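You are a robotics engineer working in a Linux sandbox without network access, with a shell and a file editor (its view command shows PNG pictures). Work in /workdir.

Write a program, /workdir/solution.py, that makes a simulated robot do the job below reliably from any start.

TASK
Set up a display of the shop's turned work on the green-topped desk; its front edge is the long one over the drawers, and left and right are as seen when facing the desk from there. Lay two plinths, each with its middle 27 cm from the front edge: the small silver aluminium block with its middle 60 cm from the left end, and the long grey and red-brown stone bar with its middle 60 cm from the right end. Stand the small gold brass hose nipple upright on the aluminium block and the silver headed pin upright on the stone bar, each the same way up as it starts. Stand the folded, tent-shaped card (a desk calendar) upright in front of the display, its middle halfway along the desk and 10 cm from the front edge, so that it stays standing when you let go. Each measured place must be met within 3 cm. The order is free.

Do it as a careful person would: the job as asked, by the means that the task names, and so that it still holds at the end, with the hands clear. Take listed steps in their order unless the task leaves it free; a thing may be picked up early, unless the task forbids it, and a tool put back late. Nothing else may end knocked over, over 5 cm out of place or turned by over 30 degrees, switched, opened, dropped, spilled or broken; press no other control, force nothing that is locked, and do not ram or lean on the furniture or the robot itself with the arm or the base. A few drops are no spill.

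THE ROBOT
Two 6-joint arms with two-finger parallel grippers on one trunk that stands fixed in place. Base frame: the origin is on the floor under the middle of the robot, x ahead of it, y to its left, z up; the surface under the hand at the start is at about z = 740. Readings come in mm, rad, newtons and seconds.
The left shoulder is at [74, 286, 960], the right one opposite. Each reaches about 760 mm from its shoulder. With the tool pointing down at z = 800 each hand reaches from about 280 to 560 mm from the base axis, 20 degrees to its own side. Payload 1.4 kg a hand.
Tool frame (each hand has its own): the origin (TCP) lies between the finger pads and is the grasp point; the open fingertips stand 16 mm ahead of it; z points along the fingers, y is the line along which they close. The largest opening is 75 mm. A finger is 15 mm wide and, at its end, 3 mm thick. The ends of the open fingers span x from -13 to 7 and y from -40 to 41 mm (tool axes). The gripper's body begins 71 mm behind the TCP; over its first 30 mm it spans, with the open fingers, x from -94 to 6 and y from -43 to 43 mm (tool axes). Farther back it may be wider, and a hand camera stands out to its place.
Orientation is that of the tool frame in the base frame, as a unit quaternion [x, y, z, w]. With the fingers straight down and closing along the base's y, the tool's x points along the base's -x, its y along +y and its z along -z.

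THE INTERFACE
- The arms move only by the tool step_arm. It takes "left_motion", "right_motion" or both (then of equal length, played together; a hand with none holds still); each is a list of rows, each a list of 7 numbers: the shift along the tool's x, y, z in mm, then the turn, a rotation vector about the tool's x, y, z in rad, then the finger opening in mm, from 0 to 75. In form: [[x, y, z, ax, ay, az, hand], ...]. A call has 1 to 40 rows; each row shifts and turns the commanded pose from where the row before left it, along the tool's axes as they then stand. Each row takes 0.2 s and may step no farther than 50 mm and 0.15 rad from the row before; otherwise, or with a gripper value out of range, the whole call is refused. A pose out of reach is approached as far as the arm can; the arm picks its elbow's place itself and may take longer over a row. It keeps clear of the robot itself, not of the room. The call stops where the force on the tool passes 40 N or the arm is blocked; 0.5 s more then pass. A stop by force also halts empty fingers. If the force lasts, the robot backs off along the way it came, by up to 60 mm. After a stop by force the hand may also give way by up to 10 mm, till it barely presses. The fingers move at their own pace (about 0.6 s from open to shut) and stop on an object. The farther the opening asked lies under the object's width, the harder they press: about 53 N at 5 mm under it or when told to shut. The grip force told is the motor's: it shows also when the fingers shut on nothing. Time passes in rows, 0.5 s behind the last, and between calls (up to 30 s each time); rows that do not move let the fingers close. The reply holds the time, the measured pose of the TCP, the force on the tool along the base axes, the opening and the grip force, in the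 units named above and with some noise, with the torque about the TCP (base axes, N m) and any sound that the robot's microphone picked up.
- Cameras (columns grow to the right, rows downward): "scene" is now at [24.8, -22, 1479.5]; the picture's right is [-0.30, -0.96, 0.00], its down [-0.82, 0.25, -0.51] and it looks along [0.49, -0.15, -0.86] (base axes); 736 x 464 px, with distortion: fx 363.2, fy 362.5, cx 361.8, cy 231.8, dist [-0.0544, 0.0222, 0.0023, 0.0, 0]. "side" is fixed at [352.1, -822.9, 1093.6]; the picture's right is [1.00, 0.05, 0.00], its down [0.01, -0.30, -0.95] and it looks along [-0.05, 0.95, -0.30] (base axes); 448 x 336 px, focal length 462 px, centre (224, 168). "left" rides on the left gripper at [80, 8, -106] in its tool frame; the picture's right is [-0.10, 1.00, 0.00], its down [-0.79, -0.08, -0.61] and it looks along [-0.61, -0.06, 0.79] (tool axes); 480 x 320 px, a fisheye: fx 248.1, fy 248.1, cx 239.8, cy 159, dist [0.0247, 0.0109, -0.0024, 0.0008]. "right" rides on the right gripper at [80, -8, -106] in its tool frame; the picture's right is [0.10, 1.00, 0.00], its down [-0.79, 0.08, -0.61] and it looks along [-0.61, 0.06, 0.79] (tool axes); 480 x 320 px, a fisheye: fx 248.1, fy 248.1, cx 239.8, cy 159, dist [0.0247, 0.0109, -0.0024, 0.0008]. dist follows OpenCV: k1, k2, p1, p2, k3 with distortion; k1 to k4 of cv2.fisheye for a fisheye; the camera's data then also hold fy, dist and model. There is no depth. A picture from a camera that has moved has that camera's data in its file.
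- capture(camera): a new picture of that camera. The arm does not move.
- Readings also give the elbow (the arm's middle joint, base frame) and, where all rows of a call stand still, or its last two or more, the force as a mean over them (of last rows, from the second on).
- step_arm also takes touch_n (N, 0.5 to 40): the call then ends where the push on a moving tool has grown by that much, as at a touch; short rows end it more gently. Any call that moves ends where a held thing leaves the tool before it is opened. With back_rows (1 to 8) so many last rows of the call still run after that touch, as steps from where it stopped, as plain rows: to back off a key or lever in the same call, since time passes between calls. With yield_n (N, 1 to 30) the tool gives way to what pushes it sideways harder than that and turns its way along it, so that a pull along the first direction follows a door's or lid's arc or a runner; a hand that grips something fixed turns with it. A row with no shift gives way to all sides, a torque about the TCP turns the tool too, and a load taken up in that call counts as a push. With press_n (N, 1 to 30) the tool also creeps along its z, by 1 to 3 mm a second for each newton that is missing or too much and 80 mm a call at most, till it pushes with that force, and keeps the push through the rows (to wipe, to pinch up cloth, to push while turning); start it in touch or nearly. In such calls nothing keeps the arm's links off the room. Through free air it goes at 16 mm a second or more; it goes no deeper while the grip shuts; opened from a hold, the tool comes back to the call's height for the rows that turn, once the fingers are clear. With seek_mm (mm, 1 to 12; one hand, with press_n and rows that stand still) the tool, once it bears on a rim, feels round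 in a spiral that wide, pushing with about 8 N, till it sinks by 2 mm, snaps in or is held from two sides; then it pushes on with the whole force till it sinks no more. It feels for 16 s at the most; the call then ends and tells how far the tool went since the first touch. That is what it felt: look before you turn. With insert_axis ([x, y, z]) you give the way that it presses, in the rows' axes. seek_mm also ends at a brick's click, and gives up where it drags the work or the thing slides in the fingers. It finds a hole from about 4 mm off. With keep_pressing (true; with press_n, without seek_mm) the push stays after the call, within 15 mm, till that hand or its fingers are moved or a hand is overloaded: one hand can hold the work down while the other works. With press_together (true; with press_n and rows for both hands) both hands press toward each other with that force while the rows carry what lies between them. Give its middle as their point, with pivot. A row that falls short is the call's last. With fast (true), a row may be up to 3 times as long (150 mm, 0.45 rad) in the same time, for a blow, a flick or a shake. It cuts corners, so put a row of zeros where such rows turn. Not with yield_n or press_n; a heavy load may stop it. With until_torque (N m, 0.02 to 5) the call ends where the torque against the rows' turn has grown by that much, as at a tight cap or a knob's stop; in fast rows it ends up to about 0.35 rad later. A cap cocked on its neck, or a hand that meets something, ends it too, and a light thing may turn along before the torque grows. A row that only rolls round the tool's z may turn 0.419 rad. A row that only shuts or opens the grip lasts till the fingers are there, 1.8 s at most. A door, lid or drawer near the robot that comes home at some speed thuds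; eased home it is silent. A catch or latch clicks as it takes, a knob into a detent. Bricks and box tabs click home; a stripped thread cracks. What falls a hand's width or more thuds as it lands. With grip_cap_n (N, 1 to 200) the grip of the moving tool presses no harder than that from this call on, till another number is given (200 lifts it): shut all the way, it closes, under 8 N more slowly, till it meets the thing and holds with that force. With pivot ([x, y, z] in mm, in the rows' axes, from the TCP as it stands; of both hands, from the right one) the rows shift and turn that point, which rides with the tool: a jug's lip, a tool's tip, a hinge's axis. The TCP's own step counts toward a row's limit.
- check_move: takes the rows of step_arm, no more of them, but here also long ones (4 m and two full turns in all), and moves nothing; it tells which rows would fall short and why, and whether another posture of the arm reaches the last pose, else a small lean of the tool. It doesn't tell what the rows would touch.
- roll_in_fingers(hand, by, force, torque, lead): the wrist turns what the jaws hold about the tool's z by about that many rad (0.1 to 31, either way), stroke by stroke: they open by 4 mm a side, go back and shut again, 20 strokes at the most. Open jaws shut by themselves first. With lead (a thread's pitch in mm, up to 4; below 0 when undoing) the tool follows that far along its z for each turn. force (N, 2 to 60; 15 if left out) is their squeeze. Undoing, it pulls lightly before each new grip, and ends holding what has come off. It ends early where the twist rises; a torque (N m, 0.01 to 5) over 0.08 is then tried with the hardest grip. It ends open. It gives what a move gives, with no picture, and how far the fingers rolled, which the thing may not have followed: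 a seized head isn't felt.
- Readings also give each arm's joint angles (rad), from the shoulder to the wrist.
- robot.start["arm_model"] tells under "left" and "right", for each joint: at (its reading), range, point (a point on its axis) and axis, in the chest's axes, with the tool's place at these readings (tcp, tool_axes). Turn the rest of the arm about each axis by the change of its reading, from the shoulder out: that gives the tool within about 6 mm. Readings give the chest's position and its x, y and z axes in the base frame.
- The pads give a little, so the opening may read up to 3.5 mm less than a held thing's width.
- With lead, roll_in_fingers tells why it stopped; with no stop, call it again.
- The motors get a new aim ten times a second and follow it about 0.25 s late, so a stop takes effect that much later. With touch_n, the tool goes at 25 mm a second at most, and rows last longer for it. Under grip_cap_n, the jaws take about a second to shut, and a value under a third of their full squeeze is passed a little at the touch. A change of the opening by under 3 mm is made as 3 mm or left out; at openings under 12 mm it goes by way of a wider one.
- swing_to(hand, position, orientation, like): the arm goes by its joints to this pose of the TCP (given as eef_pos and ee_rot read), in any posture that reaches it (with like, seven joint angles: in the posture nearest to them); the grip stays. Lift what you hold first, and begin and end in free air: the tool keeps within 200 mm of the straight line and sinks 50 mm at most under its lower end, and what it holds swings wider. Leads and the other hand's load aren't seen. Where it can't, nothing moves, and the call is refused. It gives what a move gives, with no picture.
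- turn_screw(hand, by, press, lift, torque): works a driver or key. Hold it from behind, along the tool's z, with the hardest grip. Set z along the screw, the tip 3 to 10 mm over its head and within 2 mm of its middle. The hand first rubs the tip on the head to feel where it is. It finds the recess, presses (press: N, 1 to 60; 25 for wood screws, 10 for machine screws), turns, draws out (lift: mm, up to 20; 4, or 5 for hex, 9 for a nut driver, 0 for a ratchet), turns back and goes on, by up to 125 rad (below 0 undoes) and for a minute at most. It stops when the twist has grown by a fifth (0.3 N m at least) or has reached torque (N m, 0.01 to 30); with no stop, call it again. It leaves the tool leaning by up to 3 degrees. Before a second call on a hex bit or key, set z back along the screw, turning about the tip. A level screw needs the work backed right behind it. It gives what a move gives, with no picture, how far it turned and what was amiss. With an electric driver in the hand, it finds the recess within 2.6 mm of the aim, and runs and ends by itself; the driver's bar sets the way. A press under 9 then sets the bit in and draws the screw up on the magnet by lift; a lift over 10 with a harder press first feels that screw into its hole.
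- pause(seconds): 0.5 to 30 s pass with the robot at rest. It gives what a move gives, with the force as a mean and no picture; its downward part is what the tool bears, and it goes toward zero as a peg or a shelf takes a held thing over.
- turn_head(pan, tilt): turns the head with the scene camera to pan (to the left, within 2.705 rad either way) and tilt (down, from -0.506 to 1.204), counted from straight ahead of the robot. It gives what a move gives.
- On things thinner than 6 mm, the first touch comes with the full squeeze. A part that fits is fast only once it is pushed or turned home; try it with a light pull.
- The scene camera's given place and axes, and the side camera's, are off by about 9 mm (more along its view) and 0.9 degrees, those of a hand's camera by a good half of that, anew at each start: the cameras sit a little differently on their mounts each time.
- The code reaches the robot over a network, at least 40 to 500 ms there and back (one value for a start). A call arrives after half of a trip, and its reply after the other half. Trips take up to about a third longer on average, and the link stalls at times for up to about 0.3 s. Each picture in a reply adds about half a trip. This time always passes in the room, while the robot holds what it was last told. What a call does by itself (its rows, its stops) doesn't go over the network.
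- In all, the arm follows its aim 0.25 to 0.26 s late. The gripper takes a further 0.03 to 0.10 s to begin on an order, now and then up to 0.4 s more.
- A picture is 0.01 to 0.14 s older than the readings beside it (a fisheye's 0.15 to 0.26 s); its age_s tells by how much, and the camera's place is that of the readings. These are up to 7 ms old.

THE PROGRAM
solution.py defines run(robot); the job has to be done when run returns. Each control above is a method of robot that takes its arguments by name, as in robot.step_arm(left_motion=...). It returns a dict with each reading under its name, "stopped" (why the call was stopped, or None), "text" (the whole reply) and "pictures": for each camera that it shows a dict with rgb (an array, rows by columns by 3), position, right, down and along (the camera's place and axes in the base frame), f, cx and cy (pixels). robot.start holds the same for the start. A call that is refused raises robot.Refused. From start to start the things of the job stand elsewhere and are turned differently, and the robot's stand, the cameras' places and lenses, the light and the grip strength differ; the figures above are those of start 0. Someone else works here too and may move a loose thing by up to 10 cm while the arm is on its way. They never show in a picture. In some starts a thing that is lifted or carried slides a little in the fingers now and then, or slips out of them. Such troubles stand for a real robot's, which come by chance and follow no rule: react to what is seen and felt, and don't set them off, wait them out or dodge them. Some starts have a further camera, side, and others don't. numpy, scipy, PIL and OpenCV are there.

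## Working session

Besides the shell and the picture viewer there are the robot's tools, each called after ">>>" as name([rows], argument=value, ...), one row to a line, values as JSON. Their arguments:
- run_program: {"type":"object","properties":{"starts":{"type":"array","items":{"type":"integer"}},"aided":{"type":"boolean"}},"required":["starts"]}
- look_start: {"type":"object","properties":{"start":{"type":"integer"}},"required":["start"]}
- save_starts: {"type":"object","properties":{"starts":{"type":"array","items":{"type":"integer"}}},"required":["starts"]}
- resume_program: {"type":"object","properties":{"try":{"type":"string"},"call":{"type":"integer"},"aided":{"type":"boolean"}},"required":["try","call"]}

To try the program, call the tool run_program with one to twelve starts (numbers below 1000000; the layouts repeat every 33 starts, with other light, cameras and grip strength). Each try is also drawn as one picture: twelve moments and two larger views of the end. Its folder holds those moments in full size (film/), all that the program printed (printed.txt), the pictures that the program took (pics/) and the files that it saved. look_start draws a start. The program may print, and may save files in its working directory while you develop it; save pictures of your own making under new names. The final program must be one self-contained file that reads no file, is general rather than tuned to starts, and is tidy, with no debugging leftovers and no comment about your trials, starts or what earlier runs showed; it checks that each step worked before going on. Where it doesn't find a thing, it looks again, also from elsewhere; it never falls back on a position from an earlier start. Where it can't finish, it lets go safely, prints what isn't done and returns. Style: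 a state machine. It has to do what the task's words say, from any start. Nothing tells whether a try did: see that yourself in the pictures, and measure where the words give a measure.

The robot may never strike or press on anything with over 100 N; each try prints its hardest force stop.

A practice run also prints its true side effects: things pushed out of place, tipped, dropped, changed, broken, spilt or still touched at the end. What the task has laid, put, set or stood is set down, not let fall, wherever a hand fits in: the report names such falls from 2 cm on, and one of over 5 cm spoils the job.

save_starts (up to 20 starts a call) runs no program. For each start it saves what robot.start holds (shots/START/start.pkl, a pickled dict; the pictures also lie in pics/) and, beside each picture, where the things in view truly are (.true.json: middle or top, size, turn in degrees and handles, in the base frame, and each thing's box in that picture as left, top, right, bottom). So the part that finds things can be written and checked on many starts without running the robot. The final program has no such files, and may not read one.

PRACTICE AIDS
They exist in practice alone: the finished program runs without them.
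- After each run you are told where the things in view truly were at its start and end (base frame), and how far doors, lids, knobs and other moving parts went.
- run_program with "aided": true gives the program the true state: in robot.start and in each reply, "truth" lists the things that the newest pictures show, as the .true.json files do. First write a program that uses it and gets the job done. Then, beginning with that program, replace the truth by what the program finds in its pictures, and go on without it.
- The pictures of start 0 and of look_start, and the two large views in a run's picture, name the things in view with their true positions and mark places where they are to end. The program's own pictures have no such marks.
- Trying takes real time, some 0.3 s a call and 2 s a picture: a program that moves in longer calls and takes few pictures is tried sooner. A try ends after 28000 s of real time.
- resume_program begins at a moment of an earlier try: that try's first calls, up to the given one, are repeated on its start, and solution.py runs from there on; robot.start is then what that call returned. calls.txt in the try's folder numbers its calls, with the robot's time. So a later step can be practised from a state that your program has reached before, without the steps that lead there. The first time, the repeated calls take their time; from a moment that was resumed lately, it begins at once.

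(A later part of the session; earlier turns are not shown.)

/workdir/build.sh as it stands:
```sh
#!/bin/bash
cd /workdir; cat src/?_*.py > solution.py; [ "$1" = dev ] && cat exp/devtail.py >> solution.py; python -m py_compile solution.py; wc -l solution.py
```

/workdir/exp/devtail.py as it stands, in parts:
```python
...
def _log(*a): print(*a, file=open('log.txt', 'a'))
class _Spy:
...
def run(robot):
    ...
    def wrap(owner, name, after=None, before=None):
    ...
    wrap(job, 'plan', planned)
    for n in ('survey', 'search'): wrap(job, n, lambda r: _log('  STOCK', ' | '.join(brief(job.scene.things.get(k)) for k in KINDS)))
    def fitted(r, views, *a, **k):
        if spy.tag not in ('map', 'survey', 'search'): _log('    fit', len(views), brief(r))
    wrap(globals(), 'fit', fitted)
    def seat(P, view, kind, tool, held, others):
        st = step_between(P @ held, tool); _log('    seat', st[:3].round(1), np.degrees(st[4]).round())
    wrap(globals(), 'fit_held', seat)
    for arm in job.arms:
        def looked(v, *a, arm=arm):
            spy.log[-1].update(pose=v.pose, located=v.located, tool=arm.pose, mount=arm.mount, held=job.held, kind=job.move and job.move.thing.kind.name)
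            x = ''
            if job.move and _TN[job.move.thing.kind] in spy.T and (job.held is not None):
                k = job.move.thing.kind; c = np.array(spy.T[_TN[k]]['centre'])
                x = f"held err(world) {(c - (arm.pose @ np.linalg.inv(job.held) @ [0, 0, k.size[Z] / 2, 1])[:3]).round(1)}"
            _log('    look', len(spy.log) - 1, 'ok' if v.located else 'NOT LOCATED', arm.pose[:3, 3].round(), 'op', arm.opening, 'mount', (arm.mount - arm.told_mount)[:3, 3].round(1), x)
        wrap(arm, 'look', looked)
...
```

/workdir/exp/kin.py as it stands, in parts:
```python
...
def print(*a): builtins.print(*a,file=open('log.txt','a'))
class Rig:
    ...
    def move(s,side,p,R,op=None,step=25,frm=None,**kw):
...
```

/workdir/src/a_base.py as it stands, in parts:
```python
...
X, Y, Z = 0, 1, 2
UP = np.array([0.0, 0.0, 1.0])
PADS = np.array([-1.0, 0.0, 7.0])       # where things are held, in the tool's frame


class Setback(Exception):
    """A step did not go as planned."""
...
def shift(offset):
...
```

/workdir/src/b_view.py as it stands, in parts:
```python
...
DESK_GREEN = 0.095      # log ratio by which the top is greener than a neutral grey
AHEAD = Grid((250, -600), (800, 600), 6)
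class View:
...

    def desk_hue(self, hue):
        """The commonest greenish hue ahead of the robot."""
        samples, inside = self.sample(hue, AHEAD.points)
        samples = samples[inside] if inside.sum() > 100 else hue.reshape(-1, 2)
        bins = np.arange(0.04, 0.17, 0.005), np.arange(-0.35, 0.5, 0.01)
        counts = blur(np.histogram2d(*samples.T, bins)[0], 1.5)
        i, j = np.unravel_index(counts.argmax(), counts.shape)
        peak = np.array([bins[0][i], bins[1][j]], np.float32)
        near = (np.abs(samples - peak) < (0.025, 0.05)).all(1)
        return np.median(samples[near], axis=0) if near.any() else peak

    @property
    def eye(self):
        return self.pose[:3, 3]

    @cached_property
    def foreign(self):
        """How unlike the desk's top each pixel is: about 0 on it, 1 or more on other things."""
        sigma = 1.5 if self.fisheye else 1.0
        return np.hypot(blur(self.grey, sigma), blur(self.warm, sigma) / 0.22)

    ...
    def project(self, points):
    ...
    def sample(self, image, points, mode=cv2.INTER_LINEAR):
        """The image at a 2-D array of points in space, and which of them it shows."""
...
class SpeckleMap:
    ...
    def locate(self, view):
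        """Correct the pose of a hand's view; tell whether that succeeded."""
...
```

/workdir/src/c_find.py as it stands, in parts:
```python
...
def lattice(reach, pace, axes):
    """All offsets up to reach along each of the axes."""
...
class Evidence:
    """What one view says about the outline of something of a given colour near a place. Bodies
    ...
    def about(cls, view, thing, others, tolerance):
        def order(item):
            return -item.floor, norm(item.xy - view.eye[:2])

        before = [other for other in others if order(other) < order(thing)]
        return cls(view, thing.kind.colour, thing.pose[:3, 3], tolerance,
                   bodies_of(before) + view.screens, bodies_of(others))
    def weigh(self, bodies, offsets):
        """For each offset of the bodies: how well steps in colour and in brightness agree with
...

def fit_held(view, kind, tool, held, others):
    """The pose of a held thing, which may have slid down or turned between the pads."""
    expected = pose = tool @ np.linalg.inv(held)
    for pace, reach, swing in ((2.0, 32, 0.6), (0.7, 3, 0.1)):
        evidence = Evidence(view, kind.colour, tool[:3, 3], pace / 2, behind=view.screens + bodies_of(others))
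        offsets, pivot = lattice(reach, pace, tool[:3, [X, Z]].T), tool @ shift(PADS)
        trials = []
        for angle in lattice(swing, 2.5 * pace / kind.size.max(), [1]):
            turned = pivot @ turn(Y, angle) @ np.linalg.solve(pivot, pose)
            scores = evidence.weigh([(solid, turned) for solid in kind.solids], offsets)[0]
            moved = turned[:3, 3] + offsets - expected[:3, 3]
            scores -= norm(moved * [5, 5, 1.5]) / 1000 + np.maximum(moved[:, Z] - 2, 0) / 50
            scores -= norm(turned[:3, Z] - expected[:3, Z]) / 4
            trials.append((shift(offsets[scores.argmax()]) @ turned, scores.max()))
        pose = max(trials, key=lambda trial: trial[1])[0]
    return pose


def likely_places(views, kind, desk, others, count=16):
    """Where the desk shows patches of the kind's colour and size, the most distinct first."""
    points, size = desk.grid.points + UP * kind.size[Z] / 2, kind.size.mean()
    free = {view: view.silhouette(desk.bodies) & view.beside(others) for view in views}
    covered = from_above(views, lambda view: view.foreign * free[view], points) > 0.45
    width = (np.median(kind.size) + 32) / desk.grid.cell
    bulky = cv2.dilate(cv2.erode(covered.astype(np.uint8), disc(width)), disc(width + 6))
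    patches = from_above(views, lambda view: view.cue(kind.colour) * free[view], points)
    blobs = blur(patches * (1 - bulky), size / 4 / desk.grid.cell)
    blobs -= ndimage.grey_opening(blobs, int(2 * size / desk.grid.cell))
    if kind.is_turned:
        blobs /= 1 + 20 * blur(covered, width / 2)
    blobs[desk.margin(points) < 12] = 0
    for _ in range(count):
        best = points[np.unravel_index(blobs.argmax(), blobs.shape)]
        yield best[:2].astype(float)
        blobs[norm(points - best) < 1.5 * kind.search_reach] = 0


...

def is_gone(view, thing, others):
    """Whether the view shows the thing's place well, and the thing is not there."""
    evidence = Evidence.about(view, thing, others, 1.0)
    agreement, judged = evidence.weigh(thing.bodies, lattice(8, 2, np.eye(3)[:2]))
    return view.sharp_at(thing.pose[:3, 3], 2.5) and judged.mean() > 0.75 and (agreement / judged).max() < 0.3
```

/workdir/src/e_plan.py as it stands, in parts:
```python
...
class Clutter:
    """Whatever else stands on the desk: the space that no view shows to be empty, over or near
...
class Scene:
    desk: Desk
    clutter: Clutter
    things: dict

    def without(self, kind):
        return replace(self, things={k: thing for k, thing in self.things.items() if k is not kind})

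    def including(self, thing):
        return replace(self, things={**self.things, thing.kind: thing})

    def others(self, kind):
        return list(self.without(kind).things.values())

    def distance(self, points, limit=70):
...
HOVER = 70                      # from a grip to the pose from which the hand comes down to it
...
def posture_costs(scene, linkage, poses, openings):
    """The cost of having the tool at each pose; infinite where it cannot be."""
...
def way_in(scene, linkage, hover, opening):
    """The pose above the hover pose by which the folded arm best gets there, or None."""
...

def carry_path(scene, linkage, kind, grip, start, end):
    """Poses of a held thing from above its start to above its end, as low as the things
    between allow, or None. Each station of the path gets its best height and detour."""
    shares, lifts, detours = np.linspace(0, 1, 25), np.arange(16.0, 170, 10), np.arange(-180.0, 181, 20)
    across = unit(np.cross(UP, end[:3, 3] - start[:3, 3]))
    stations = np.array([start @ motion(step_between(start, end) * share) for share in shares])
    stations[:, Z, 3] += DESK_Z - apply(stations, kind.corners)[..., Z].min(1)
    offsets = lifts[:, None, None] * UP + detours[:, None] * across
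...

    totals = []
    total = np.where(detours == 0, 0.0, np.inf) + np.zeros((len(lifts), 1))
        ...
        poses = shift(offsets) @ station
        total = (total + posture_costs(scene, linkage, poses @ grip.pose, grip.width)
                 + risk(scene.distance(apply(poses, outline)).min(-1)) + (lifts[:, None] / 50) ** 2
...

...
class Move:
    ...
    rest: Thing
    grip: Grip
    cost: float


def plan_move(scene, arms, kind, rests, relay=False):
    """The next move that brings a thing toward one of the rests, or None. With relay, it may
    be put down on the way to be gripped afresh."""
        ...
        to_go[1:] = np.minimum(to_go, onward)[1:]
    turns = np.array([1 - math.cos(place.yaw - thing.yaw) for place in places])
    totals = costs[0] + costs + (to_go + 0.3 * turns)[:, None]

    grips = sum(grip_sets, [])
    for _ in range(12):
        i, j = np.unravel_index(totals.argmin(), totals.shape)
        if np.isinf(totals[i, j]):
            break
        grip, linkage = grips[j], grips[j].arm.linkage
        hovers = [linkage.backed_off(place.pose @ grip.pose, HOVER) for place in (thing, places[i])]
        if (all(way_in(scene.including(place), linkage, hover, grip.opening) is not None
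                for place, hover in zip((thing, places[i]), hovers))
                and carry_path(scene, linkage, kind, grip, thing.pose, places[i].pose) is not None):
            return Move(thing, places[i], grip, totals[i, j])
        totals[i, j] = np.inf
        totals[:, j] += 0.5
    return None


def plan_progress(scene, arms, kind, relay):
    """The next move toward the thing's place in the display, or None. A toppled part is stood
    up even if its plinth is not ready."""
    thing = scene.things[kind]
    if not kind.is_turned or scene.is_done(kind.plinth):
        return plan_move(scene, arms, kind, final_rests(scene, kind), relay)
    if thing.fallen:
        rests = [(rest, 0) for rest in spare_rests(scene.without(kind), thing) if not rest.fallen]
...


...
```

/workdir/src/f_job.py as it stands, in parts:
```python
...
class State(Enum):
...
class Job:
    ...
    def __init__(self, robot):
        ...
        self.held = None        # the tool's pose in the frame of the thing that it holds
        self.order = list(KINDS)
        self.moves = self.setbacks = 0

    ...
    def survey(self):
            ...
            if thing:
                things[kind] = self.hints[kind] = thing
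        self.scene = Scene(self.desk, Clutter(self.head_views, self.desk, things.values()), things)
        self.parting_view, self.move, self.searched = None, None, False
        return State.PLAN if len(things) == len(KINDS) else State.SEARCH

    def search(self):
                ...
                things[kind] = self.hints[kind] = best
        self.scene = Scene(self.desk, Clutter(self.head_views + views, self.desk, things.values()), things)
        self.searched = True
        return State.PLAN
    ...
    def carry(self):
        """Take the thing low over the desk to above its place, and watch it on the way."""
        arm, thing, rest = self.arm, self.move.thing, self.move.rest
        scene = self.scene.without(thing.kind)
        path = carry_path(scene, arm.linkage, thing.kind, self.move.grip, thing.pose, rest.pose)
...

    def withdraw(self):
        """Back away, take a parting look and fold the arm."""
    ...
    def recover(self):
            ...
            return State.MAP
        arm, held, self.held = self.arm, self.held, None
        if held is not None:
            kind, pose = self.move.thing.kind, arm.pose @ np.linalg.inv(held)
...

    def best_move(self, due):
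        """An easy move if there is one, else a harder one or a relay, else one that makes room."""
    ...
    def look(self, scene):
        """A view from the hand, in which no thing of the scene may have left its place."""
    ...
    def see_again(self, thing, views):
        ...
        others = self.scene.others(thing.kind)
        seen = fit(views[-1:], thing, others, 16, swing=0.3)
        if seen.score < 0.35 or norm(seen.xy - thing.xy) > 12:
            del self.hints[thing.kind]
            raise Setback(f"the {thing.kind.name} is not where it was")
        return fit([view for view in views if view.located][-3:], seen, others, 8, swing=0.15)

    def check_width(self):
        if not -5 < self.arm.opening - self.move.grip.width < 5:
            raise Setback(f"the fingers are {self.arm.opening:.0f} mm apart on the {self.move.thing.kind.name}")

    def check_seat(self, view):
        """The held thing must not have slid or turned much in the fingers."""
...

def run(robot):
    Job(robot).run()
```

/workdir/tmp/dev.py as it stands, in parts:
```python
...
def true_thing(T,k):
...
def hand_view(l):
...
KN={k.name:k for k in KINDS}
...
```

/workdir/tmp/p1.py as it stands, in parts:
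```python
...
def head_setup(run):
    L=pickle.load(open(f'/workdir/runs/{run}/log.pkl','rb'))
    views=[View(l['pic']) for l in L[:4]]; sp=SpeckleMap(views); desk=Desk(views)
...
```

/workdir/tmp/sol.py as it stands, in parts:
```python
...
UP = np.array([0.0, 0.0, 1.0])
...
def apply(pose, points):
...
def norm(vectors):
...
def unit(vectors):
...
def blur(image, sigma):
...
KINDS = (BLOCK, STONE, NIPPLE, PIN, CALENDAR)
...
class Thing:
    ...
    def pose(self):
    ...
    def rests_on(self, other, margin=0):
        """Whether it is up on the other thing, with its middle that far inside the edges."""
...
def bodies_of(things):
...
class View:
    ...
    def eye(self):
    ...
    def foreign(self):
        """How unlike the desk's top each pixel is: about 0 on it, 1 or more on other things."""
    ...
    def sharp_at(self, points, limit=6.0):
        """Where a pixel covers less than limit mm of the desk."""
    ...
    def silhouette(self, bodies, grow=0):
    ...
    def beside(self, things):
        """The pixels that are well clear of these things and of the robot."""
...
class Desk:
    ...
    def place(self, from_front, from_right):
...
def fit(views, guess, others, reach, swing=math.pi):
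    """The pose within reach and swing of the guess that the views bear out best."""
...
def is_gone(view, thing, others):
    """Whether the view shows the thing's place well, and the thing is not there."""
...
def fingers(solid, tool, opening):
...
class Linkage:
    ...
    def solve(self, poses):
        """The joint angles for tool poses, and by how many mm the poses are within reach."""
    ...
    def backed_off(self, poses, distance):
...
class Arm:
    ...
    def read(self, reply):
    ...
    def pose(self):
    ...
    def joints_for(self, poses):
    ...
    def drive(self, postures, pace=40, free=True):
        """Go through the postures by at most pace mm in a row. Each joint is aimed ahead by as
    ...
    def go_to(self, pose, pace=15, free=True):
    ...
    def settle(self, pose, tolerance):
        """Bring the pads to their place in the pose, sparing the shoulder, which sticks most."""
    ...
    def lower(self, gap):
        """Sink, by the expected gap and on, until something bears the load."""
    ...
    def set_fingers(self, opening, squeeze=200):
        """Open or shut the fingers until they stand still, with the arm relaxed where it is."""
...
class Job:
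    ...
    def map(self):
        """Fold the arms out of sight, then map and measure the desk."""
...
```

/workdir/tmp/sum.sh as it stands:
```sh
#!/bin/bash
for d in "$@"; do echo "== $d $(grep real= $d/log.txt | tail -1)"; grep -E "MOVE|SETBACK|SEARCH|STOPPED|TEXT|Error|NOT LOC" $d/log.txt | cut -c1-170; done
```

View /workdir/tmp/a.png

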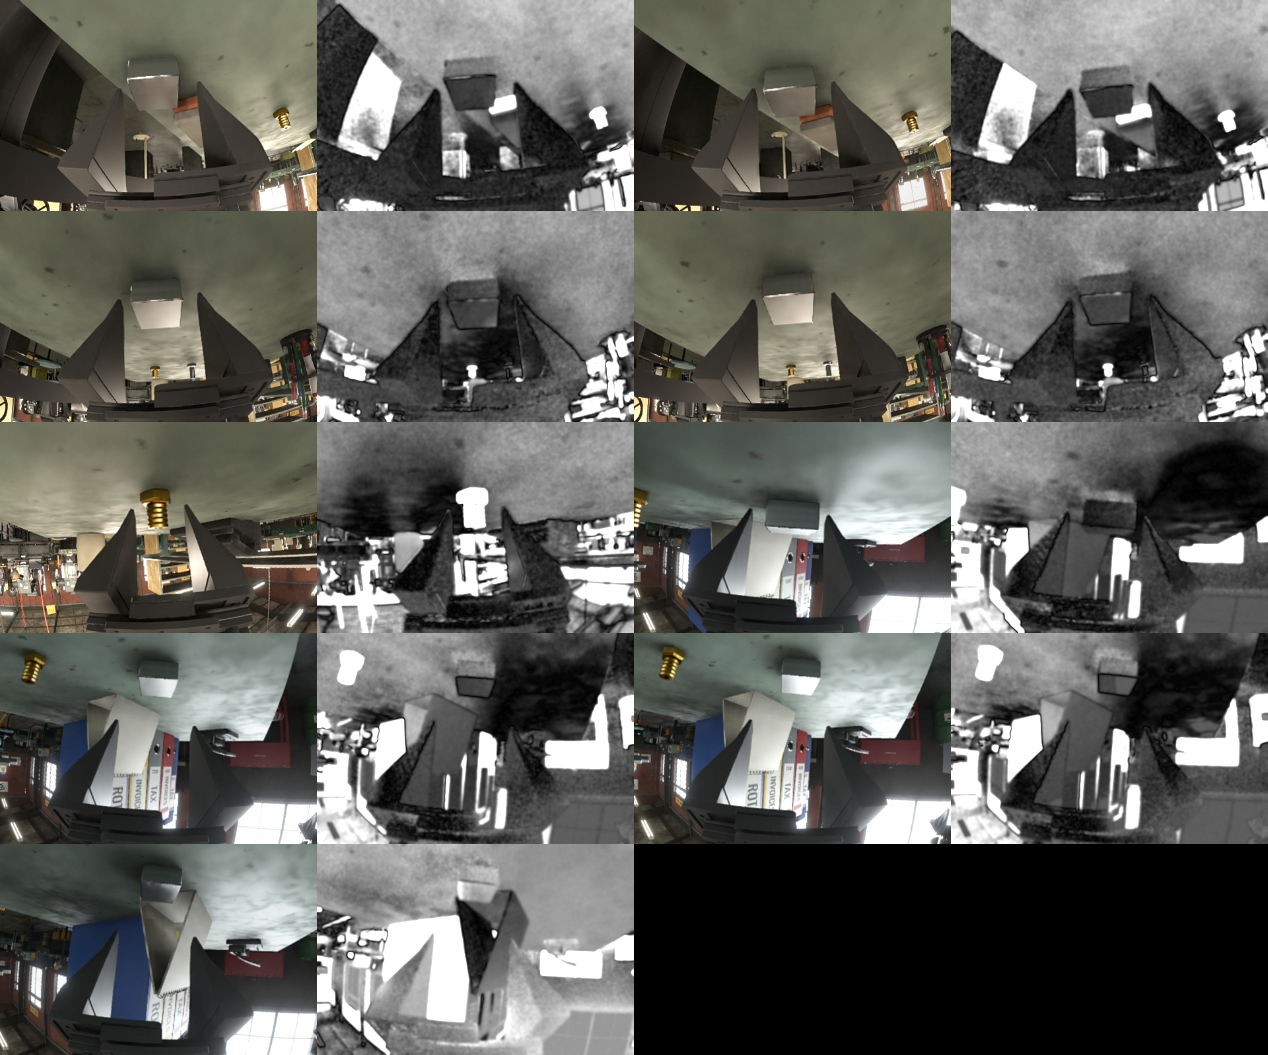

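```bash
cd /workdir && python - <<'E'
p='src/b_view.py'; s=open(p).read()
a=s.index('    def desk_hue'); b=s.index('    @property\n    def eye')
s=s[:a]+'''    def desk_hue(self, hue):
        """The commonest greenish hue ahead of the robot. What is seen at a slant counts little,
        as it glares; so does the lower part of a hand's picture, where the fingers are."""
        samples, inside = self.sample(hue, AHEAD.points)
        weights = inside * unit(self.eye - AHEAD.points)[..., Z] ** 4
        if self.fisheye:
            weights[self.project(AHEAD.points)[..., 1] > 0.8 * self.centre[1]] *= 0.05
        bins = np.arange(0.04, 0.17, 0.005), np.arange(-0.35, 0.5, 0.01)
        counts = blur(np.histogram2d(*samples.reshape(-1, 2).T, bins, weights=weights.ravel())[0], 1.5)
        i, j = np.unravel_index(counts.argmax(), counts.shape)
        near = (np.abs(samples - (bins[0][i], bins[1][j])) < (0.025, 0.05)).all(-1)
        return np.average(samples, axis=(0, 1), weights=weights * near + 1e-12)

'''+s[b:]
open(p,'w').write(s)
E
cd tmp; python s2.py; python -c "import numpy; print(numpy.__version__)"
```

```text
 009_start14 8: match 147 good 75 of 96 | match 141 good 98 of 141 | match 121 good 102 of 121 | True
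 009_start14 15: match 155 good 77 of 110 | match 140 good 90 of 140 | match 136 good 99 of 136 | True
 009_start14 24: match 307 good 246 of 263 | match 285 good 264 of 285 | match 278 good 264 of 278 | True
 009_start14 31: match 327 good 268 of 279 | match 298 good 283 of 298 | match 294 good 282 of 294 | True
 009_start14 83: match 343 good 147 of 182 | match 196 good 147 of 196 | match 178 good 142 of 178 | True
 009_start28 32: match 144 good 20 of 58 | match 88 good 33 of 88 | match 57 good 37 of 57 | True
 009_start28 33: match 223 good 17 of 62 | match 85 good 42 of 85 | match 82 good 67 of 82 | True
 009_start28 37: match 213 good 50 of 79 | match 95 good 62 of 95 | match 87 good 66 of 87 | True
 009_start28 42: match 229 good 39 of 95 | match 114 good 61 of 114 | match 82 good 65 of 82 | True2.3.5
```

View /workdir/tmp/a.png

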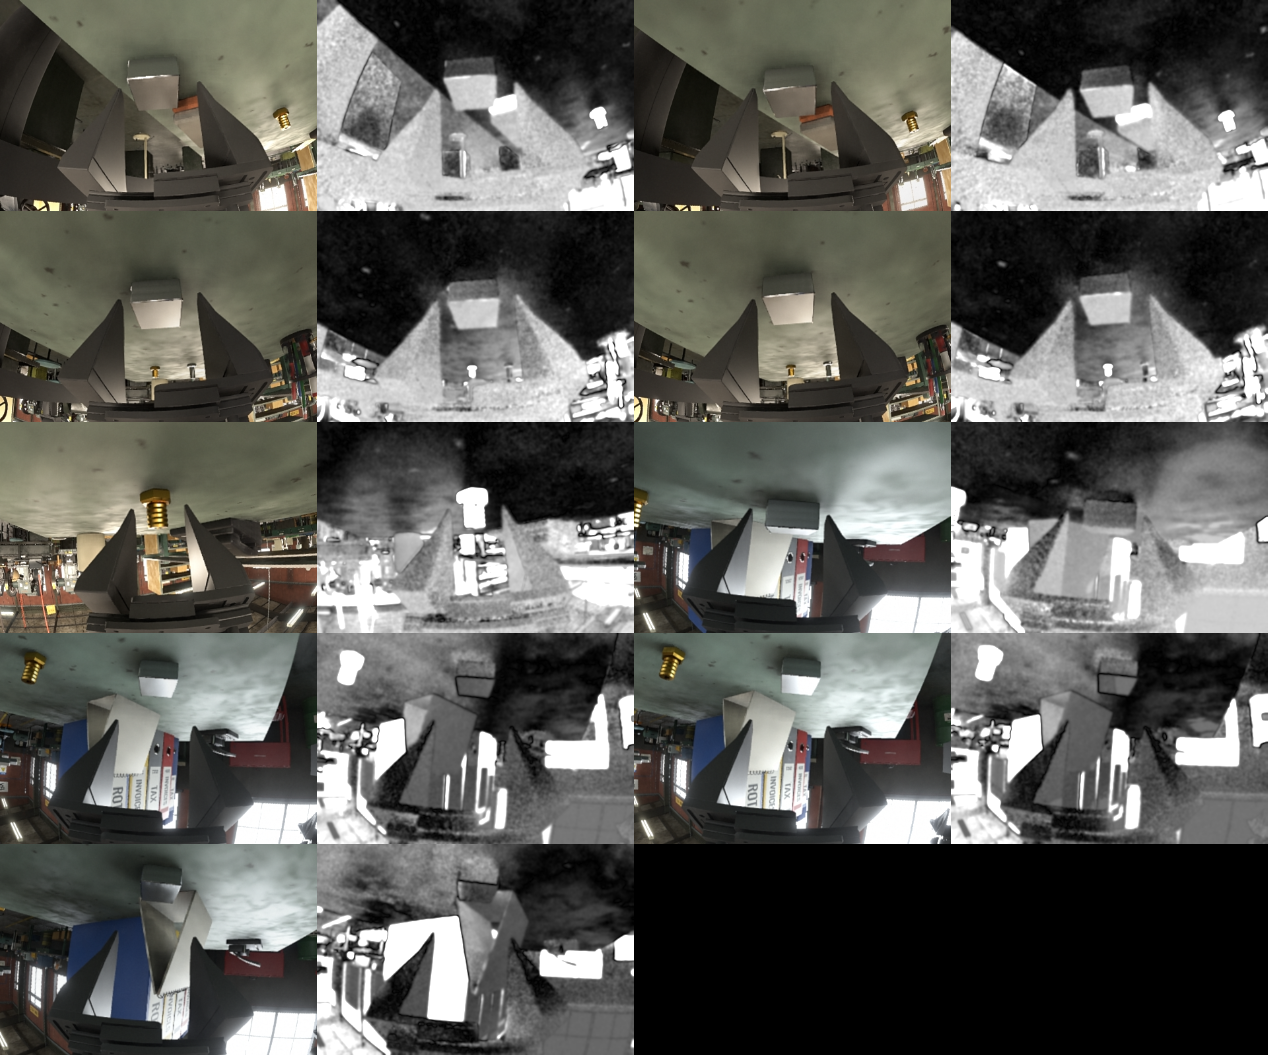

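```bash
cd /workdir/tmp && cat > reg.py <<'E'
from p1 import *
runs=sys.argv[1:] or [os.path.basename(d) for d in sorted(glob.glob('/workdir/runs/0*')) if os.path.basename(d)>='008' and os.path.getsize(d+'/log.pkl')>1e6]
E=[]
for run in runs:
    L,sp,desk,hv=head_setup(run); seen=set()
    for i,l in enumerate(L):
        if l['cam']=='scene': last=i; continue
        if l['tag']!='approach' or i-last<2: continue
        key=(l['kind'],i-last,l['cam'],tuple((l['tool'][:3,2]*3).round()))
        if key in seen: continue
        seen.add(key)
        v,tool=hand_view(l); ok=sp.locate(v); k=KN[l['kind']]; t=true_thing(l['T'],k)
        oth=[true_thing(l['T'],o) for o in KINDS if o is not k]
        r=fit([v],t,oth,16,0.3); near=fit([v],t,oth,3,0.05); e=norm(r.xy-t.xy); E.append((e,r.score,ok))
        gone=[o.kind.name for o in oth+[t] if is_gone(v,o,[x for x in oth+[t] if x is not o])]
        if e>3.5 or r.score<0.5 or not ok or gone: print(run,i,k.name,'lean',round(math.degrees(math.asin(-tool[2,0]))),'ok' if ok else 'NOTLOC',f'err {e:.1f} s{r.score:.2f} near s{near.score:.2f}',gone)
E=np.array(E); print(len(E),'mean err',E[:,0].mean(),'mean score',E[:,1].mean())
E
time python reg.py; cd ..; python - <<'E'
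p='src/b_view.py'; s=open(p).read()
s=s.replace('''        weights = inside * unit(self.eye - AHEAD.points)[..., Z] ** 4
''','''        greenness = np.clip(samples[..., 0] / DESK_GREEN, 0, 1.3)
        weights = inside * (unit(self.eye - AHEAD.points)[..., Z] * greenness) ** 4
''').replace('''What is seen at a slant counts little,
        as it glares; so does the lower part of a hand's picture, where the fingers are.''','''What is pale or seen at a slant may be
        glare and counts little; so does the lower part of a hand's picture, where the fingers are.''')
open(p,'w').write(s)
E
cd tmp; python reg.py
```

```text
008_start10 119 desk calendar lean 12 ok err 4.4 s0.74 near s0.74 []
008_start16 114 headed pin lean 46 ok err 3.9 s0.52 near s0.52 []
009_start19 19 stone bar lean 0 ok err 4.0 s0.15 near s0.14 ['stone bar']
009_start28 7 stone bar lean 24 ok err 18.5 s0.10 near s0.07 ['stone bar']
009_start28 8 stone bar lean 24 ok err 6.6 s0.73 near s0.72 []
009_start28 31 aluminium block lean 47 ok err 14.0 s0.59 near s0.52 []
009_start28 32 aluminium block lean 44 ok err 6.8 s0.56 near s0.59 []
009_start28 56 desk calendar lean 0 ok err 1.0 s0.87 near s0.87 ['hose nipple']
66 mean err 2.1324479605520015 mean score 0.7310516991699035
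008_start10 119 desk calendar lean 12 ok err 4.4 s0.73 near s0.73 []
008_start16 114 headed pin lean 46 ok err 3.5 s0.53 near s0.53 []
009_start19 19 stone bar lean 0 ok err 4.0 s0.15 near s0.14 ['stone bar']
009_start28 7 stone bar lean 24 ok err 23.9 s0.10 near s0.07 ['stone bar']
009_start28 8 stone bar lean 24 ok err 6.6 s0.70 near s0.70 []
009_start28 32 aluminium block lean 44 ok err 7.3 s0.57 near s0.59 []
009_start28 56 desk calendar lean 0 ok err 1.0 s0.87 near s0.87 ['hose nipple']
66 mean err 2.0223530729268977 mean score 0.7307255849580142
real	0m27.145s
user	0m28.338s
sys	0m0.712s
```

```bash
cd /workdir; grep -B14 -A4 "27 mm apart" runs/009_start28/log.txt | cut -c1-150; grep -A5 "^GRASP" runs/009_start28/log.txt | tail -8| cut -c1-150; grep -A5 "^GRASP" runs/009_start14/log.txt | tail -30| cut -c1-150; grep -B22 "stone bar is not where" runs/009_start28/log.txt | cut -c1-150
```

```text
    look 56 ok [528. 258. 857.] op 48.2 mount [-0.1  3.   2.1] 
    fit 1 calendar [529. 257.] yaw90 s0.87 err[0.6 0.3]
    fit 3 calendar [529. 257.] yaw90 s0.88 err[1.3 0.3]
        drive [527.7 259.5 856.6] lag [-1.2 -1.6  2.7] F [-1.4, -0.1, 0.2] op 48.2
        drive miss [-1.6  1.2 -2.4]
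        drive [529.1 257.8 856.1] lag [ 0.1 -0.1  1. ] F [-0.3, 1.3, 0.6] op 48.2
        drive miss [-0.2 -0.5 -2.9]
        drive [527.6 259.5 856.2] lag [-2.1 -0.3 -1.1] F [-4.0, 0.1, -1.0] op 48.2
        drive miss [-1.7  1.2 -2.8]
GRASP t=315 real=811
        drive [527.  259.6 854. ] lag [-0.5 -0.6 -0. ] F [7.8, -2.4, 1.3] op 48.2
      TRUE desk calendar [525.0, 257.0, 805.0] yaw 90.0 tilt 0 [740.0, 870.0]
        drive [526.7 259.7 853.2] lag [-0.9 -0.5 -0.8] F [1.4, -0.3, 0.0] op 27.0
        drive [526.7 259.7 853.2] lag [-0.9 -0.5 -0.8] F [1.8, -0.9, 0.1] op 27.0
  SETBACK the fingers are 27 mm apart on the desk calendar
RECOVER t=320 real=821
        drive [526.1 259.8 852.7] lag [-0.5 -0.6  1.7] F [-7.6, 1.3, -0.4] op 27.0
        drive [526.6 259.7 852.7] lag [-0.  -0.7  1.7] F [0.9, -0.8, 0.2] op 48.0
WITHDRAW t=322 real=827
  SETBACK the fingers are 27 mm apart on the desk calendar
--
GRASP t=352 real=899
        drive [524.9 256.8 859.8] lag [-0.2 -1.5  1.6] F [0.2, -0.5, 0.2] op 48.0
      TRUE desk calendar [523.0, 257.0, 805.0] yaw 89.0 tilt 0 [740.0, 870.0]
        drive [524.6 256.9 859.6] lag [-0.6 -1.5  1.4] F [5.3, -2.1, 2.7] op 23.0
        drive [524.6 256.9 859.6] lag [-0.6 -1.5  1.4] F [4.6, 0.2, 2.9] op 23.0
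CARRY t=357 real=911
CARRY t=395 real=1055
      TRUE headed pin [582.0, -238.0, 769.0] yaw 57.0 tilt 1 [749.0, 789.0]
--
GRASP t=442 real=1190
        drive [486.8 278.9 859.7] lag [-0.2 -1.2  0.3] F [1.5, -0.1, -0.5] op 48.4
        drive [486.8 278.9 859.7] lag [-0.2 -1.2  0.3] F [0.6, 0.3, 0.2] op 21.3
        drive [486.8 278.9 859.7] lag [-0.2 -1.2  0.3] F [0.2, -0.2, 0.0] op 21.3
CARRY t=448 real=1202
      TRUE desk calendar [480.0, 281.0, 812.0] yaw 90.0 tilt 1 [746.0, 878.0]
--
GRASP t=496 real=1313
        drive [ 484.6 -223.1  765.2] lag [-1.7  0.7 -1.6] F [-8.5, 8.5, 1.7] op 42.1
      TRUE hose nipple [491.0, -232.0, 755.0] yaw -60.0 tilt 1 [740.0, 770.0]
        drive [ 487.6 -225.5  768.5] lag [ 1.3 -1.7  1.7] F [2.5, -2.8, 0.2] op 16.4
        drive [ 487.9 -225.8  768.8] lag [ 1.6 -2.   2. ] F [2.9, -3.4, 0.5] op 16.4
CARRY t=500 real=1322
--
GRASP t=537 real=1394
        drive [ 496.4 -237.5  771.1] lag [ 0.2 -1.3  0.8] F [-5.0, -0.4, -0.4] op 42.6
        drive [ 496.3 -237.5  770.8] lag [ 0.1 -1.3  0.5] F [0.4, 0.2, -0.6] op 16.1
        drive [ 496.3 -237.5  770.8] lag [ 0.1 -1.3  0.5] F [0.6, 0.1, 0.5] op 16.1
CARRY t=541 real=1401
      TRUE hose nipple [495.0, -237.0, 768.0] yaw -60.0 tilt 0 [753.0, 783.0]
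--
GRASP t=583 real=1476
        drive [ 374.  -119.5  770.2] lag [-1.  -1.1  2.1] F [-1.1, 0.0, 0.6] op 42.4
        drive [ 374.6 -119.   770.2] lag [-0.3 -0.6  2.1] F [-2.7, 3.2, 0.2] op 16.1
        drive [ 374.6 -119.   770.2] lag [-0.3 -0.6  2.1] F [-1.9, 1.8, 1.1] op 16.1
CARRY t=587 real=1482
      TRUE hose nipple [371.0, -115.0, 762.0] yaw -29.0 tilt 1 [747.0, 778.0]
        drive [  60.2 -521.9  978.4] lag [ 1.8 -1.1 -2.2] F [0.7, -3.5, 2.4] op 75.0
        drive miss [-0.1 -1.  -0.9]
SURVEY t=18 real=29
  STOCK block [398. 169.] yaw55 s0.74 err[ 1.  -0.7] | bar [419. -12.] yaw91 s0.75 err[-0.4  1. ] | nipple [487.  63.] yaw-3 s0.88 err[ 0.3 -0.3] | pi
PLAN t=22 real=42
  MOVE bar [419. -12.] yaw91 s0.75 err[-0.4  1. ] -> [526. -49.] yaw90 right lean24 op66 cost1.7
APPROACH t=22 real=44
        drive [417.9 -31.3 939.3] lag [-1.  -4.1  3.2] F [2.9, 2.7, 1.7] op 65.9
        drive miss [-0.9 -1.  -0.7]
    look 6 ok [418. -39. 935.] op 65.9 mount [3.9 4.1 0.8] 
      TRUE oil stone [394.0, -11.0, 754.0] yaw 91.0 tilt 0 [740.0, 768.0]
        drive [418.5 -31.9 830.5] lag [ 2.5 -3.   6.1] F [0.6, -0.5, 1.3] op 65.9
        drive miss [-0.3 -1.6  0. ]
      TRUE oil stone [364.0, -9.0, 754.0] yaw 93.0 tilt 0 [740.0, 768.0]
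    look 7 ok [420. -33. 832.] op 65.9 mount [3.4 3.9 1.6] 
    fit 1 bar [418. -13.] yaw90 s0.47 err[53.9 -4.2]
    fit 3 bar [419. -12.] yaw90 s0.56 err[54.6 -3.5]
      TRUE oil stone [349.0, -7.0, 754.0] yaw 95.0 tilt 0 [740.0, 768.0]
        drive [417.  -17.  760.5] lag [ 1.4 -0.5  5.1] F [-1.9, -1.2, 1.3] op 65.9
        drive miss [-1.6 -0.8 -1.5]
    look 8 ok [417. -15. 760.] op 65.9 mount [3.7 4.  1.2] 
    fit 1 bar [427.   3.] yaw82 s0.15 err[78.3  9.8]
  SETBACK the stone bar is not where it was
```

```bash
cd /workdir && python - <<'E'
p='src/c_find.py'; s=open(p).read()
a=s.index('def fit_held'); b=s.index('def likely_places')
s=s[:a]+'''def slide_seen(view, kind, pose, tool, others):
    """By how much a held thing has slid down between the pads from that pose."""
    limit = apply(pose, kind.corners)[:, Z].max() - tool[Z, 3] + 14
    slides = np.arange(0, max(limit, 1), 1.5)
    offsets = (lattice(3, 1.5, np.eye(3)[:2]) - slides[:, None, None] * UP).reshape(-1, 3)
    evidence = Evidence(view, kind.colour, tool[:3, 3], 0.8, behind=view.screens + bodies_of(others))
    agreement, _ = evidence.weigh([(solid, pose) for solid in kind.solids], offsets)
    return -offsets[(agreement - 0.06 * (offsets[:, Z] < 0)).argmax(), Z]


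'''+s[b:]
s=s.replace('''        def order(item):
            return -item.floor, norm(item.xy - view.eye[:2])

        before = [other for other in others if order(other) < order(thing)]
''','''        distance = norm(thing.xy - view.eye[:2])
        before = [other for other in others if other.rests_on(thing)
                  or norm(other.xy - view.eye[:2]) < distance and not thing.rests_on(other)]
''')
open(p,'w').write(s)
E
cd tmp; cat > s3.py <<'E'
from p1 import *
runs=[os.path.basename(d) for d in sorted(glob.glob('/workdir/runs/0*')) if os.path.basename(d)>='007' and os.path.getsize(d+'/log.pkl')>1e6]
import collections
G=collections.defaultdict(list); rng=np.random.default_rng(0)
def stats(view,thing,others):
    evidence = Evidence.about(view, thing, others, 1.0)
    agreement, judged = evidence.weigh(thing.bodies, lattice(8, 2, np.eye(3)[:2]))
    if not (view.sharp_at(thing.pose[:3, 3], 2.5) and judged.mean() > 0.6): return None
    w=view.silhouette(thing.bodies)&view.beside([])
    return (agreement/judged).max(), (view.foreign[w]<0.3).mean()
for run in runs:
    L=pickle.load(open(f'/workdir/runs/{run}/log.pkl','rb')); out=collections.defaultdict(list)
    for i,l in enumerate(L):
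        if l['cam']=='scene' or 'mount' not in l: continue
        if l.get('held') is None and i%2: continue
        v,tool=hand_view(l); k=KN.get(l['kind']); al=[true_thing(l['T'],o) for o in KINDS]
        if l.get('held') is not None:
            out[k.name].append(round(slide_seen(v,k,tool@np.linalg.inv(l['held']),tool,[t for t in al if t.kind is not k])))
        elif run>='008':
            for t in al:
                oth=[o for o in al if o is not t]; r=stats(v,t,oth)
                if r: G[t.kind.name,'here'].append(r)
                a=rng.uniform(0,7); d=rng.uniform(35,80); r=stats(v,replace(t,x=t.x+d*math.cos(a),y=t.y+d*math.sin(a),floor=740.),oth)
                if r: G[t.kind.name,'moved'].append(r)
    print(run,{k[-6:]:' '.join(map(str,v)) for k,v in out.items()})
for k in sorted(G):
    a=np.array(G[k]); print(k,len(a),'score',np.percentile(a[:,0],[0,3,50,90,100]),'bare',np.percentile(a[:,1],[0,10,50,97,100]),'bare-score',np.percentile(a[:,1]-a[:,0],[0,10,25,50,97,100]))
E
python s3.py
```

```text
007_start9 {' block': '0 0 0 0', 'ne bar': '0 0 0 0', 'nipple': '0 0 0 0', 'ed pin': '22 24 24 22', 'lendar': '0 0 0 0'}
008_start10 {'ne bar': '0 0 0 0', ' block': '0 0 0 0', 'nipple': '0 0 0 0', 'ed pin': '0 0 0', 'lendar': '0 0 0'}
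008_start16 {' block': '0 0 0', 'ne bar': '0 0 0', 'nipple': '0 0 0', 'lendar': '0 0 0 0 0 0 0', 'ed pin': '0 0 0 0'}
009_start14 {' block': '8 0 0 0 0 0 0 4 3 6', 'ne bar': '0 0 0 0', 'ed pin': '0 0 0', 'lendar': '0 0 0 0', 'nipple': '0 0 0 0 0 0 0'}
009_start15 {'ne bar': '0 0 0 0 0 4 0 0 0 0 0 0 0 0 6 0'}
009_start19 {'ne bar': '0 0 0 0', ' block': '0 0 0 0', 'nipple': '0 0 0', 'ed pin': '0 0 0', 'lendar': '0 0 0 0'}
009_start28 {'ne bar': '0 0 0', 'ed pin': '0 0 0', ' block': '0 0 0', 'nipple': '0 0 0', 'lendar': '0 0 0 0'}
('aluminium block', 'here') 80 score [0.44 0.59 0.76 0.79 0.88] bare [0.   0.02 0.23 0.41 0.49] bare-score [-0.82 -0.62 -0.55 -0.52 -0.32 -0.27]
('aluminium block', 'moved') 88 score [0.03 0.04 0.09 0.16 0.26] bare [0.   0.18 0.97 1.   1.  ] bare-score [-0.23  0.07  0.62  0.86  0.95  0.97]
('desk calendar', 'here') 76 score [0.46 0.77 0.82 0.86 0.87] bare [0.   0.01 0.01 0.03 0.03] bare-score [-0.86 -0.83 -0.82 -0.8  -0.75 -0.45]
('desk calendar', 'moved') 50 score [0.09 0.1  0.17 0.26 0.38] bare [0.07 0.14 0.46 0.83 0.86] bare-score [-0.21 -0.09  0.1   0.27  0.7   0.73]
('headed pin', 'here') 17 score [0.47 0.51 0.67 0.71 0.8 ] bare [0.05 0.09 0.3  0.56 0.58] bare-score [-0.7  -0.55 -0.45 -0.33 -0.16 -0.12]
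('headed pin', 'moved') 27 score [0.03 0.04 0.08 0.3  0.37] bare [0.33 0.51 1.   1.   1.  ] bare-score [0.06 0.16 0.78 0.92 0.96 0.97]
('hose nipple', 'here') 95 score [0.74 0.78 0.89 0.95 1.01] bare [0.   0.   0.   0.02 0.04] bare-score [-1.01 -0.95 -0.92 -0.89 -0.77 -0.72]
('hose nipple', 'moved') 77 score [0.03 0.04 0.08 0.15 0.31] bare [0.   0.79 1.   1.   1.  ] bare-score [-0.12  0.65  0.84  0.92  0.96  0.97]
('stone bar', 'here') 63 score [0.4  0.43 0.65 0.77 0.8 ] bare [0.   0.   0.01 0.05 0.05] bare-score [-0.78 -0.75 -0.7  -0.63 -0.43 -0.4 ]
('stone bar', 'moved') 62 score [0.03 0.06 0.12 0.24 0.4 ] bare [0.   0.04 0.68 1.   1.  ] bare-score [-0.25 -0.07  0.18  0.57  0.93  0.95]
```

```bash
cd /workdir && python - <<'E'
p='src/c_find.py'; s=open(p).read()
a=s.index('def is_gone')
s=s[:a]+'''def is_gone(view, thing, others):
    """Whether the view shows the thing's place well, and bare desk there instead of the thing."""
    evidence = Evidence.about(view, thing, others, 1.0)
    agreement, judged = evidence.weigh(thing.bodies, lattice(8, 2, LEVEL))
    if not view.sharp_at(thing.pose[:3, 3], 2.5) or judged.mean() < 0.6:
        return False
    within = view.silhouette(thing.bodies) & view.beside([])
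    bare = (within & (view.foreign < 0.3)).sum() / (within.sum() + 1)
    return bare > (agreement / judged).max() + 0.1


'''
s=s.replace("np.eye(3)[:2]","LEVEL")
open(p,'w').write(s)
p='src/a_base.py'; s=open(p).read()
s=s.replace("UP = np.array([0.0, 0.0, 1.0])\n","UP = np.array([0.0, 0.0, 1.0])\nLEVEL = np.eye(3)[:2]\n")
open(p,'w').write(s)

p='src/e_plan.py'; s=open(p).read()
s=s.replace("np.eye(3)[:2]","LEVEL")
s=s.replace('''    things: dict

''','''    things: dict
    failures: list      # tool poses of the grips that have ended in a setback

''')
s=s.replace('''    grip: Grip
    cost: float


def plan_move''','''    grip: Grip
    path: np.ndarray
    cost: float


def plan_move''')
a=s.index("    turns = np.array([1 - math.cos"); b=s.index("def plan_progress")
s=s[:a]+'''    grips = sum(grip_sets, [])
    for failure in scene.failures:
        gaps = (thing.pose @ [grip.pose for grip in grips] - failure) / [0.6, 0.6, 0.6, 60]
        costs[0] += 2 * np.exp(-(gaps ** 2).sum((1, 2)))
    turns = np.array([1 - math.cos(place.yaw - thing.yaw) for place in places])
    totals = costs[0] + costs + (to_go + 0.3 * turns)[:, None]

    for _ in range(12):
        i, j = np.unravel_index(totals.argmin(), totals.shape)
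        if np.isinf(totals[i, j]):
            break
        rest, grip, linkage = places[i], grips[j], grips[j].arm.linkage
        ways = [way_in(scene.including(end), linkage, linkage.backed_off(end.pose @ grip.pose, HOVER),
                       grip.opening) for end in (thing, rest)]
        path = carry_path(scene, kind, grip, thing.pose, rest.pose)
        if all(way is not None for way in (*ways, path)):
            return Move(thing, rest, grip, path, totals[i, j])
        totals[i, j] = np.inf
        totals[:, j] += 0.5
    return None


'''+s[b:]
s=s.replace("def carry_path(scene, linkage, kind, grip, start, end):","def carry_path(scene, kind, grip, start, end):").replace("posture_costs(scene, linkage, poses @ grip.pose, grip.width)","posture_costs(scene, grip.arm.linkage, poses @ grip.pose, grip.width)")
open(p,'w').write(s)

p='src/f_job.py'; s=open(p).read()
s=s.replace('''        self.order = list(KINDS)
''','''        self.order, self.failures = list(KINDS), []
''')
s=s.replace("        self.scene = Scene(self.desk, Clutter(self.head_views, self.desk, things.values()), things)\n","        self.take_stock(things, self.head_views)\n")
s=s.replace("        self.scene = Scene(self.desk, Clutter(self.head_views + views, self.desk, things.values()), things)\n","        self.take_stock(things, self.head_views + views)\n")
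s=s.replace("things[kind] = self.hints[kind] = ","things[kind] = ")
s=s.replace('''    def best_move(self, due):''','''    def take_stock(self, things, views):
        self.hints.update(things)
        self.scene = Scene(self.desk, Clutter(views, self.desk, things.values()), things, self.failures)

    def best_move(self, due):''')
a=s.index("        arm, thing, rest = self.arm, self.move.thing, self.move.rest\n"); b=s.index("    def withdraw")
s=s[:a]+'''        arm, thing, path = self.arm, self.move.thing, self.move.path
        lifted = shift((path[0, Z, 3] - thing.pose[Z, 3]) * UP) @ thing.pose
        stages = np.digitize(norm(path[1:, :2, 3] - path[-1, :2, 3]), (50, 200))
        for leg in [lifted[None], *np.split(path[1:], np.flatnonzero(np.diff(stages)) + 1)]:
            arm.drive(arm.joints_for(leg @ self.held), pace=16)
            arm.settle(leg[-1] @ self.held, 5)
            self.check_width()
            self.follow_slide(self.look(self.scene.without(thing.kind)))
            arm.settle(leg[-1] @ self.held, 6)
        return State.SET_DOWN

    def set_down(self):
        """Lower the thing until it stands, then let go."""
        arm, rest, grip = self.arm, self.move.rest, self.move.grip
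        pose = rest.pose @ self.held
        gap = min(arm.pose[Z, 3] - pose[Z, 3], 20)
        if gap == 20:
            arm.go_to(shift(gap * UP) @ pose)
        arm.settle(shift(gap * UP) @ pose, 3)
        arm.lower(gap)
        if not (rest.pose @ grip.pose)[Z, 3] - 12 < arm.pose[Z, 3] < pose[Z, 3] + 12:
            self.follow_slide(arm.look(self.speckles))
            if abs(arm.pose[Z, 3] - (rest.pose @ self.held)[Z, 3]) > 12:
                raise Setback(f"the {rest.kind.name} came to rest at the wrong height")
        arm.set_fingers(grip.opening)
        self.hints[rest.kind], self.held = rest, None
        return State.WITHDRAW

'''+s[b:]
a=s.index("    def check_seat"); b=s.index("def run(robot)")
s=s[:a]+'''    def follow_slide(self, view):
        """Take note of how far the held thing has slid in the fingers."""
        kind, tool = self.move.thing.kind, view.pose @ np.linalg.inv(self.arm.mount)
        pose = tool @ np.linalg.inv(self.held)
        slide = slide_seen(view, kind, pose, tool, self.scene.others(kind))
        self.held = np.linalg.solve(shift(-slide * UP) @ pose, tool)


'''+s[b:]
s=s.replace("if not -5 < self.arm.opening - self.move.grip.width < 5:","if abs(self.arm.opening - self.move.grip.width) > 7:")
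s=s.replace('''        arm, held, self.held = self.arm, self.held, None
''','''        if self.move:
            self.failures.append(self.move.thing.pose @ self.move.grip.pose)
        arm, held, self.held = self.arm, self.held, None
''')
s=s.replace('''        seen = fit(views[-1:], thing, others, 16, swing=0.3)''','''        swing = 0 if thing.kind.is_turned and not thing.fallen else 0.25
        seen = fit(views[-1:], thing, others, 10, swing)''')
s=s.replace('''        if seen.score < 0.35 or norm(seen.xy - thing.xy) > 12:''','''        if seen.score < 0.33:''')
s=s.replace('''[-3:], seen, others, 8, swing=0.15)''','''[-3:], thing, others, 8, swing / 2)''')
open(p,'w').write(s)

p='exp/devtail.py'; s=open(p).read()
a=s.index("    def seat("); b=s.index("    for arm in job.arms")
s=s[:a]+"    wrap(globals(), 'slide_seen', lambda r, *a: r and _log('    SLIDE', r))\n"+s[b:]
open(p,'w').write(s)
E
sed -i 's/MOVE|SETBACK/MOVE|SLIDE|SETBACK/' tmp/sum.sh; ./build.sh dev
```

```text
1653 solution.py
```

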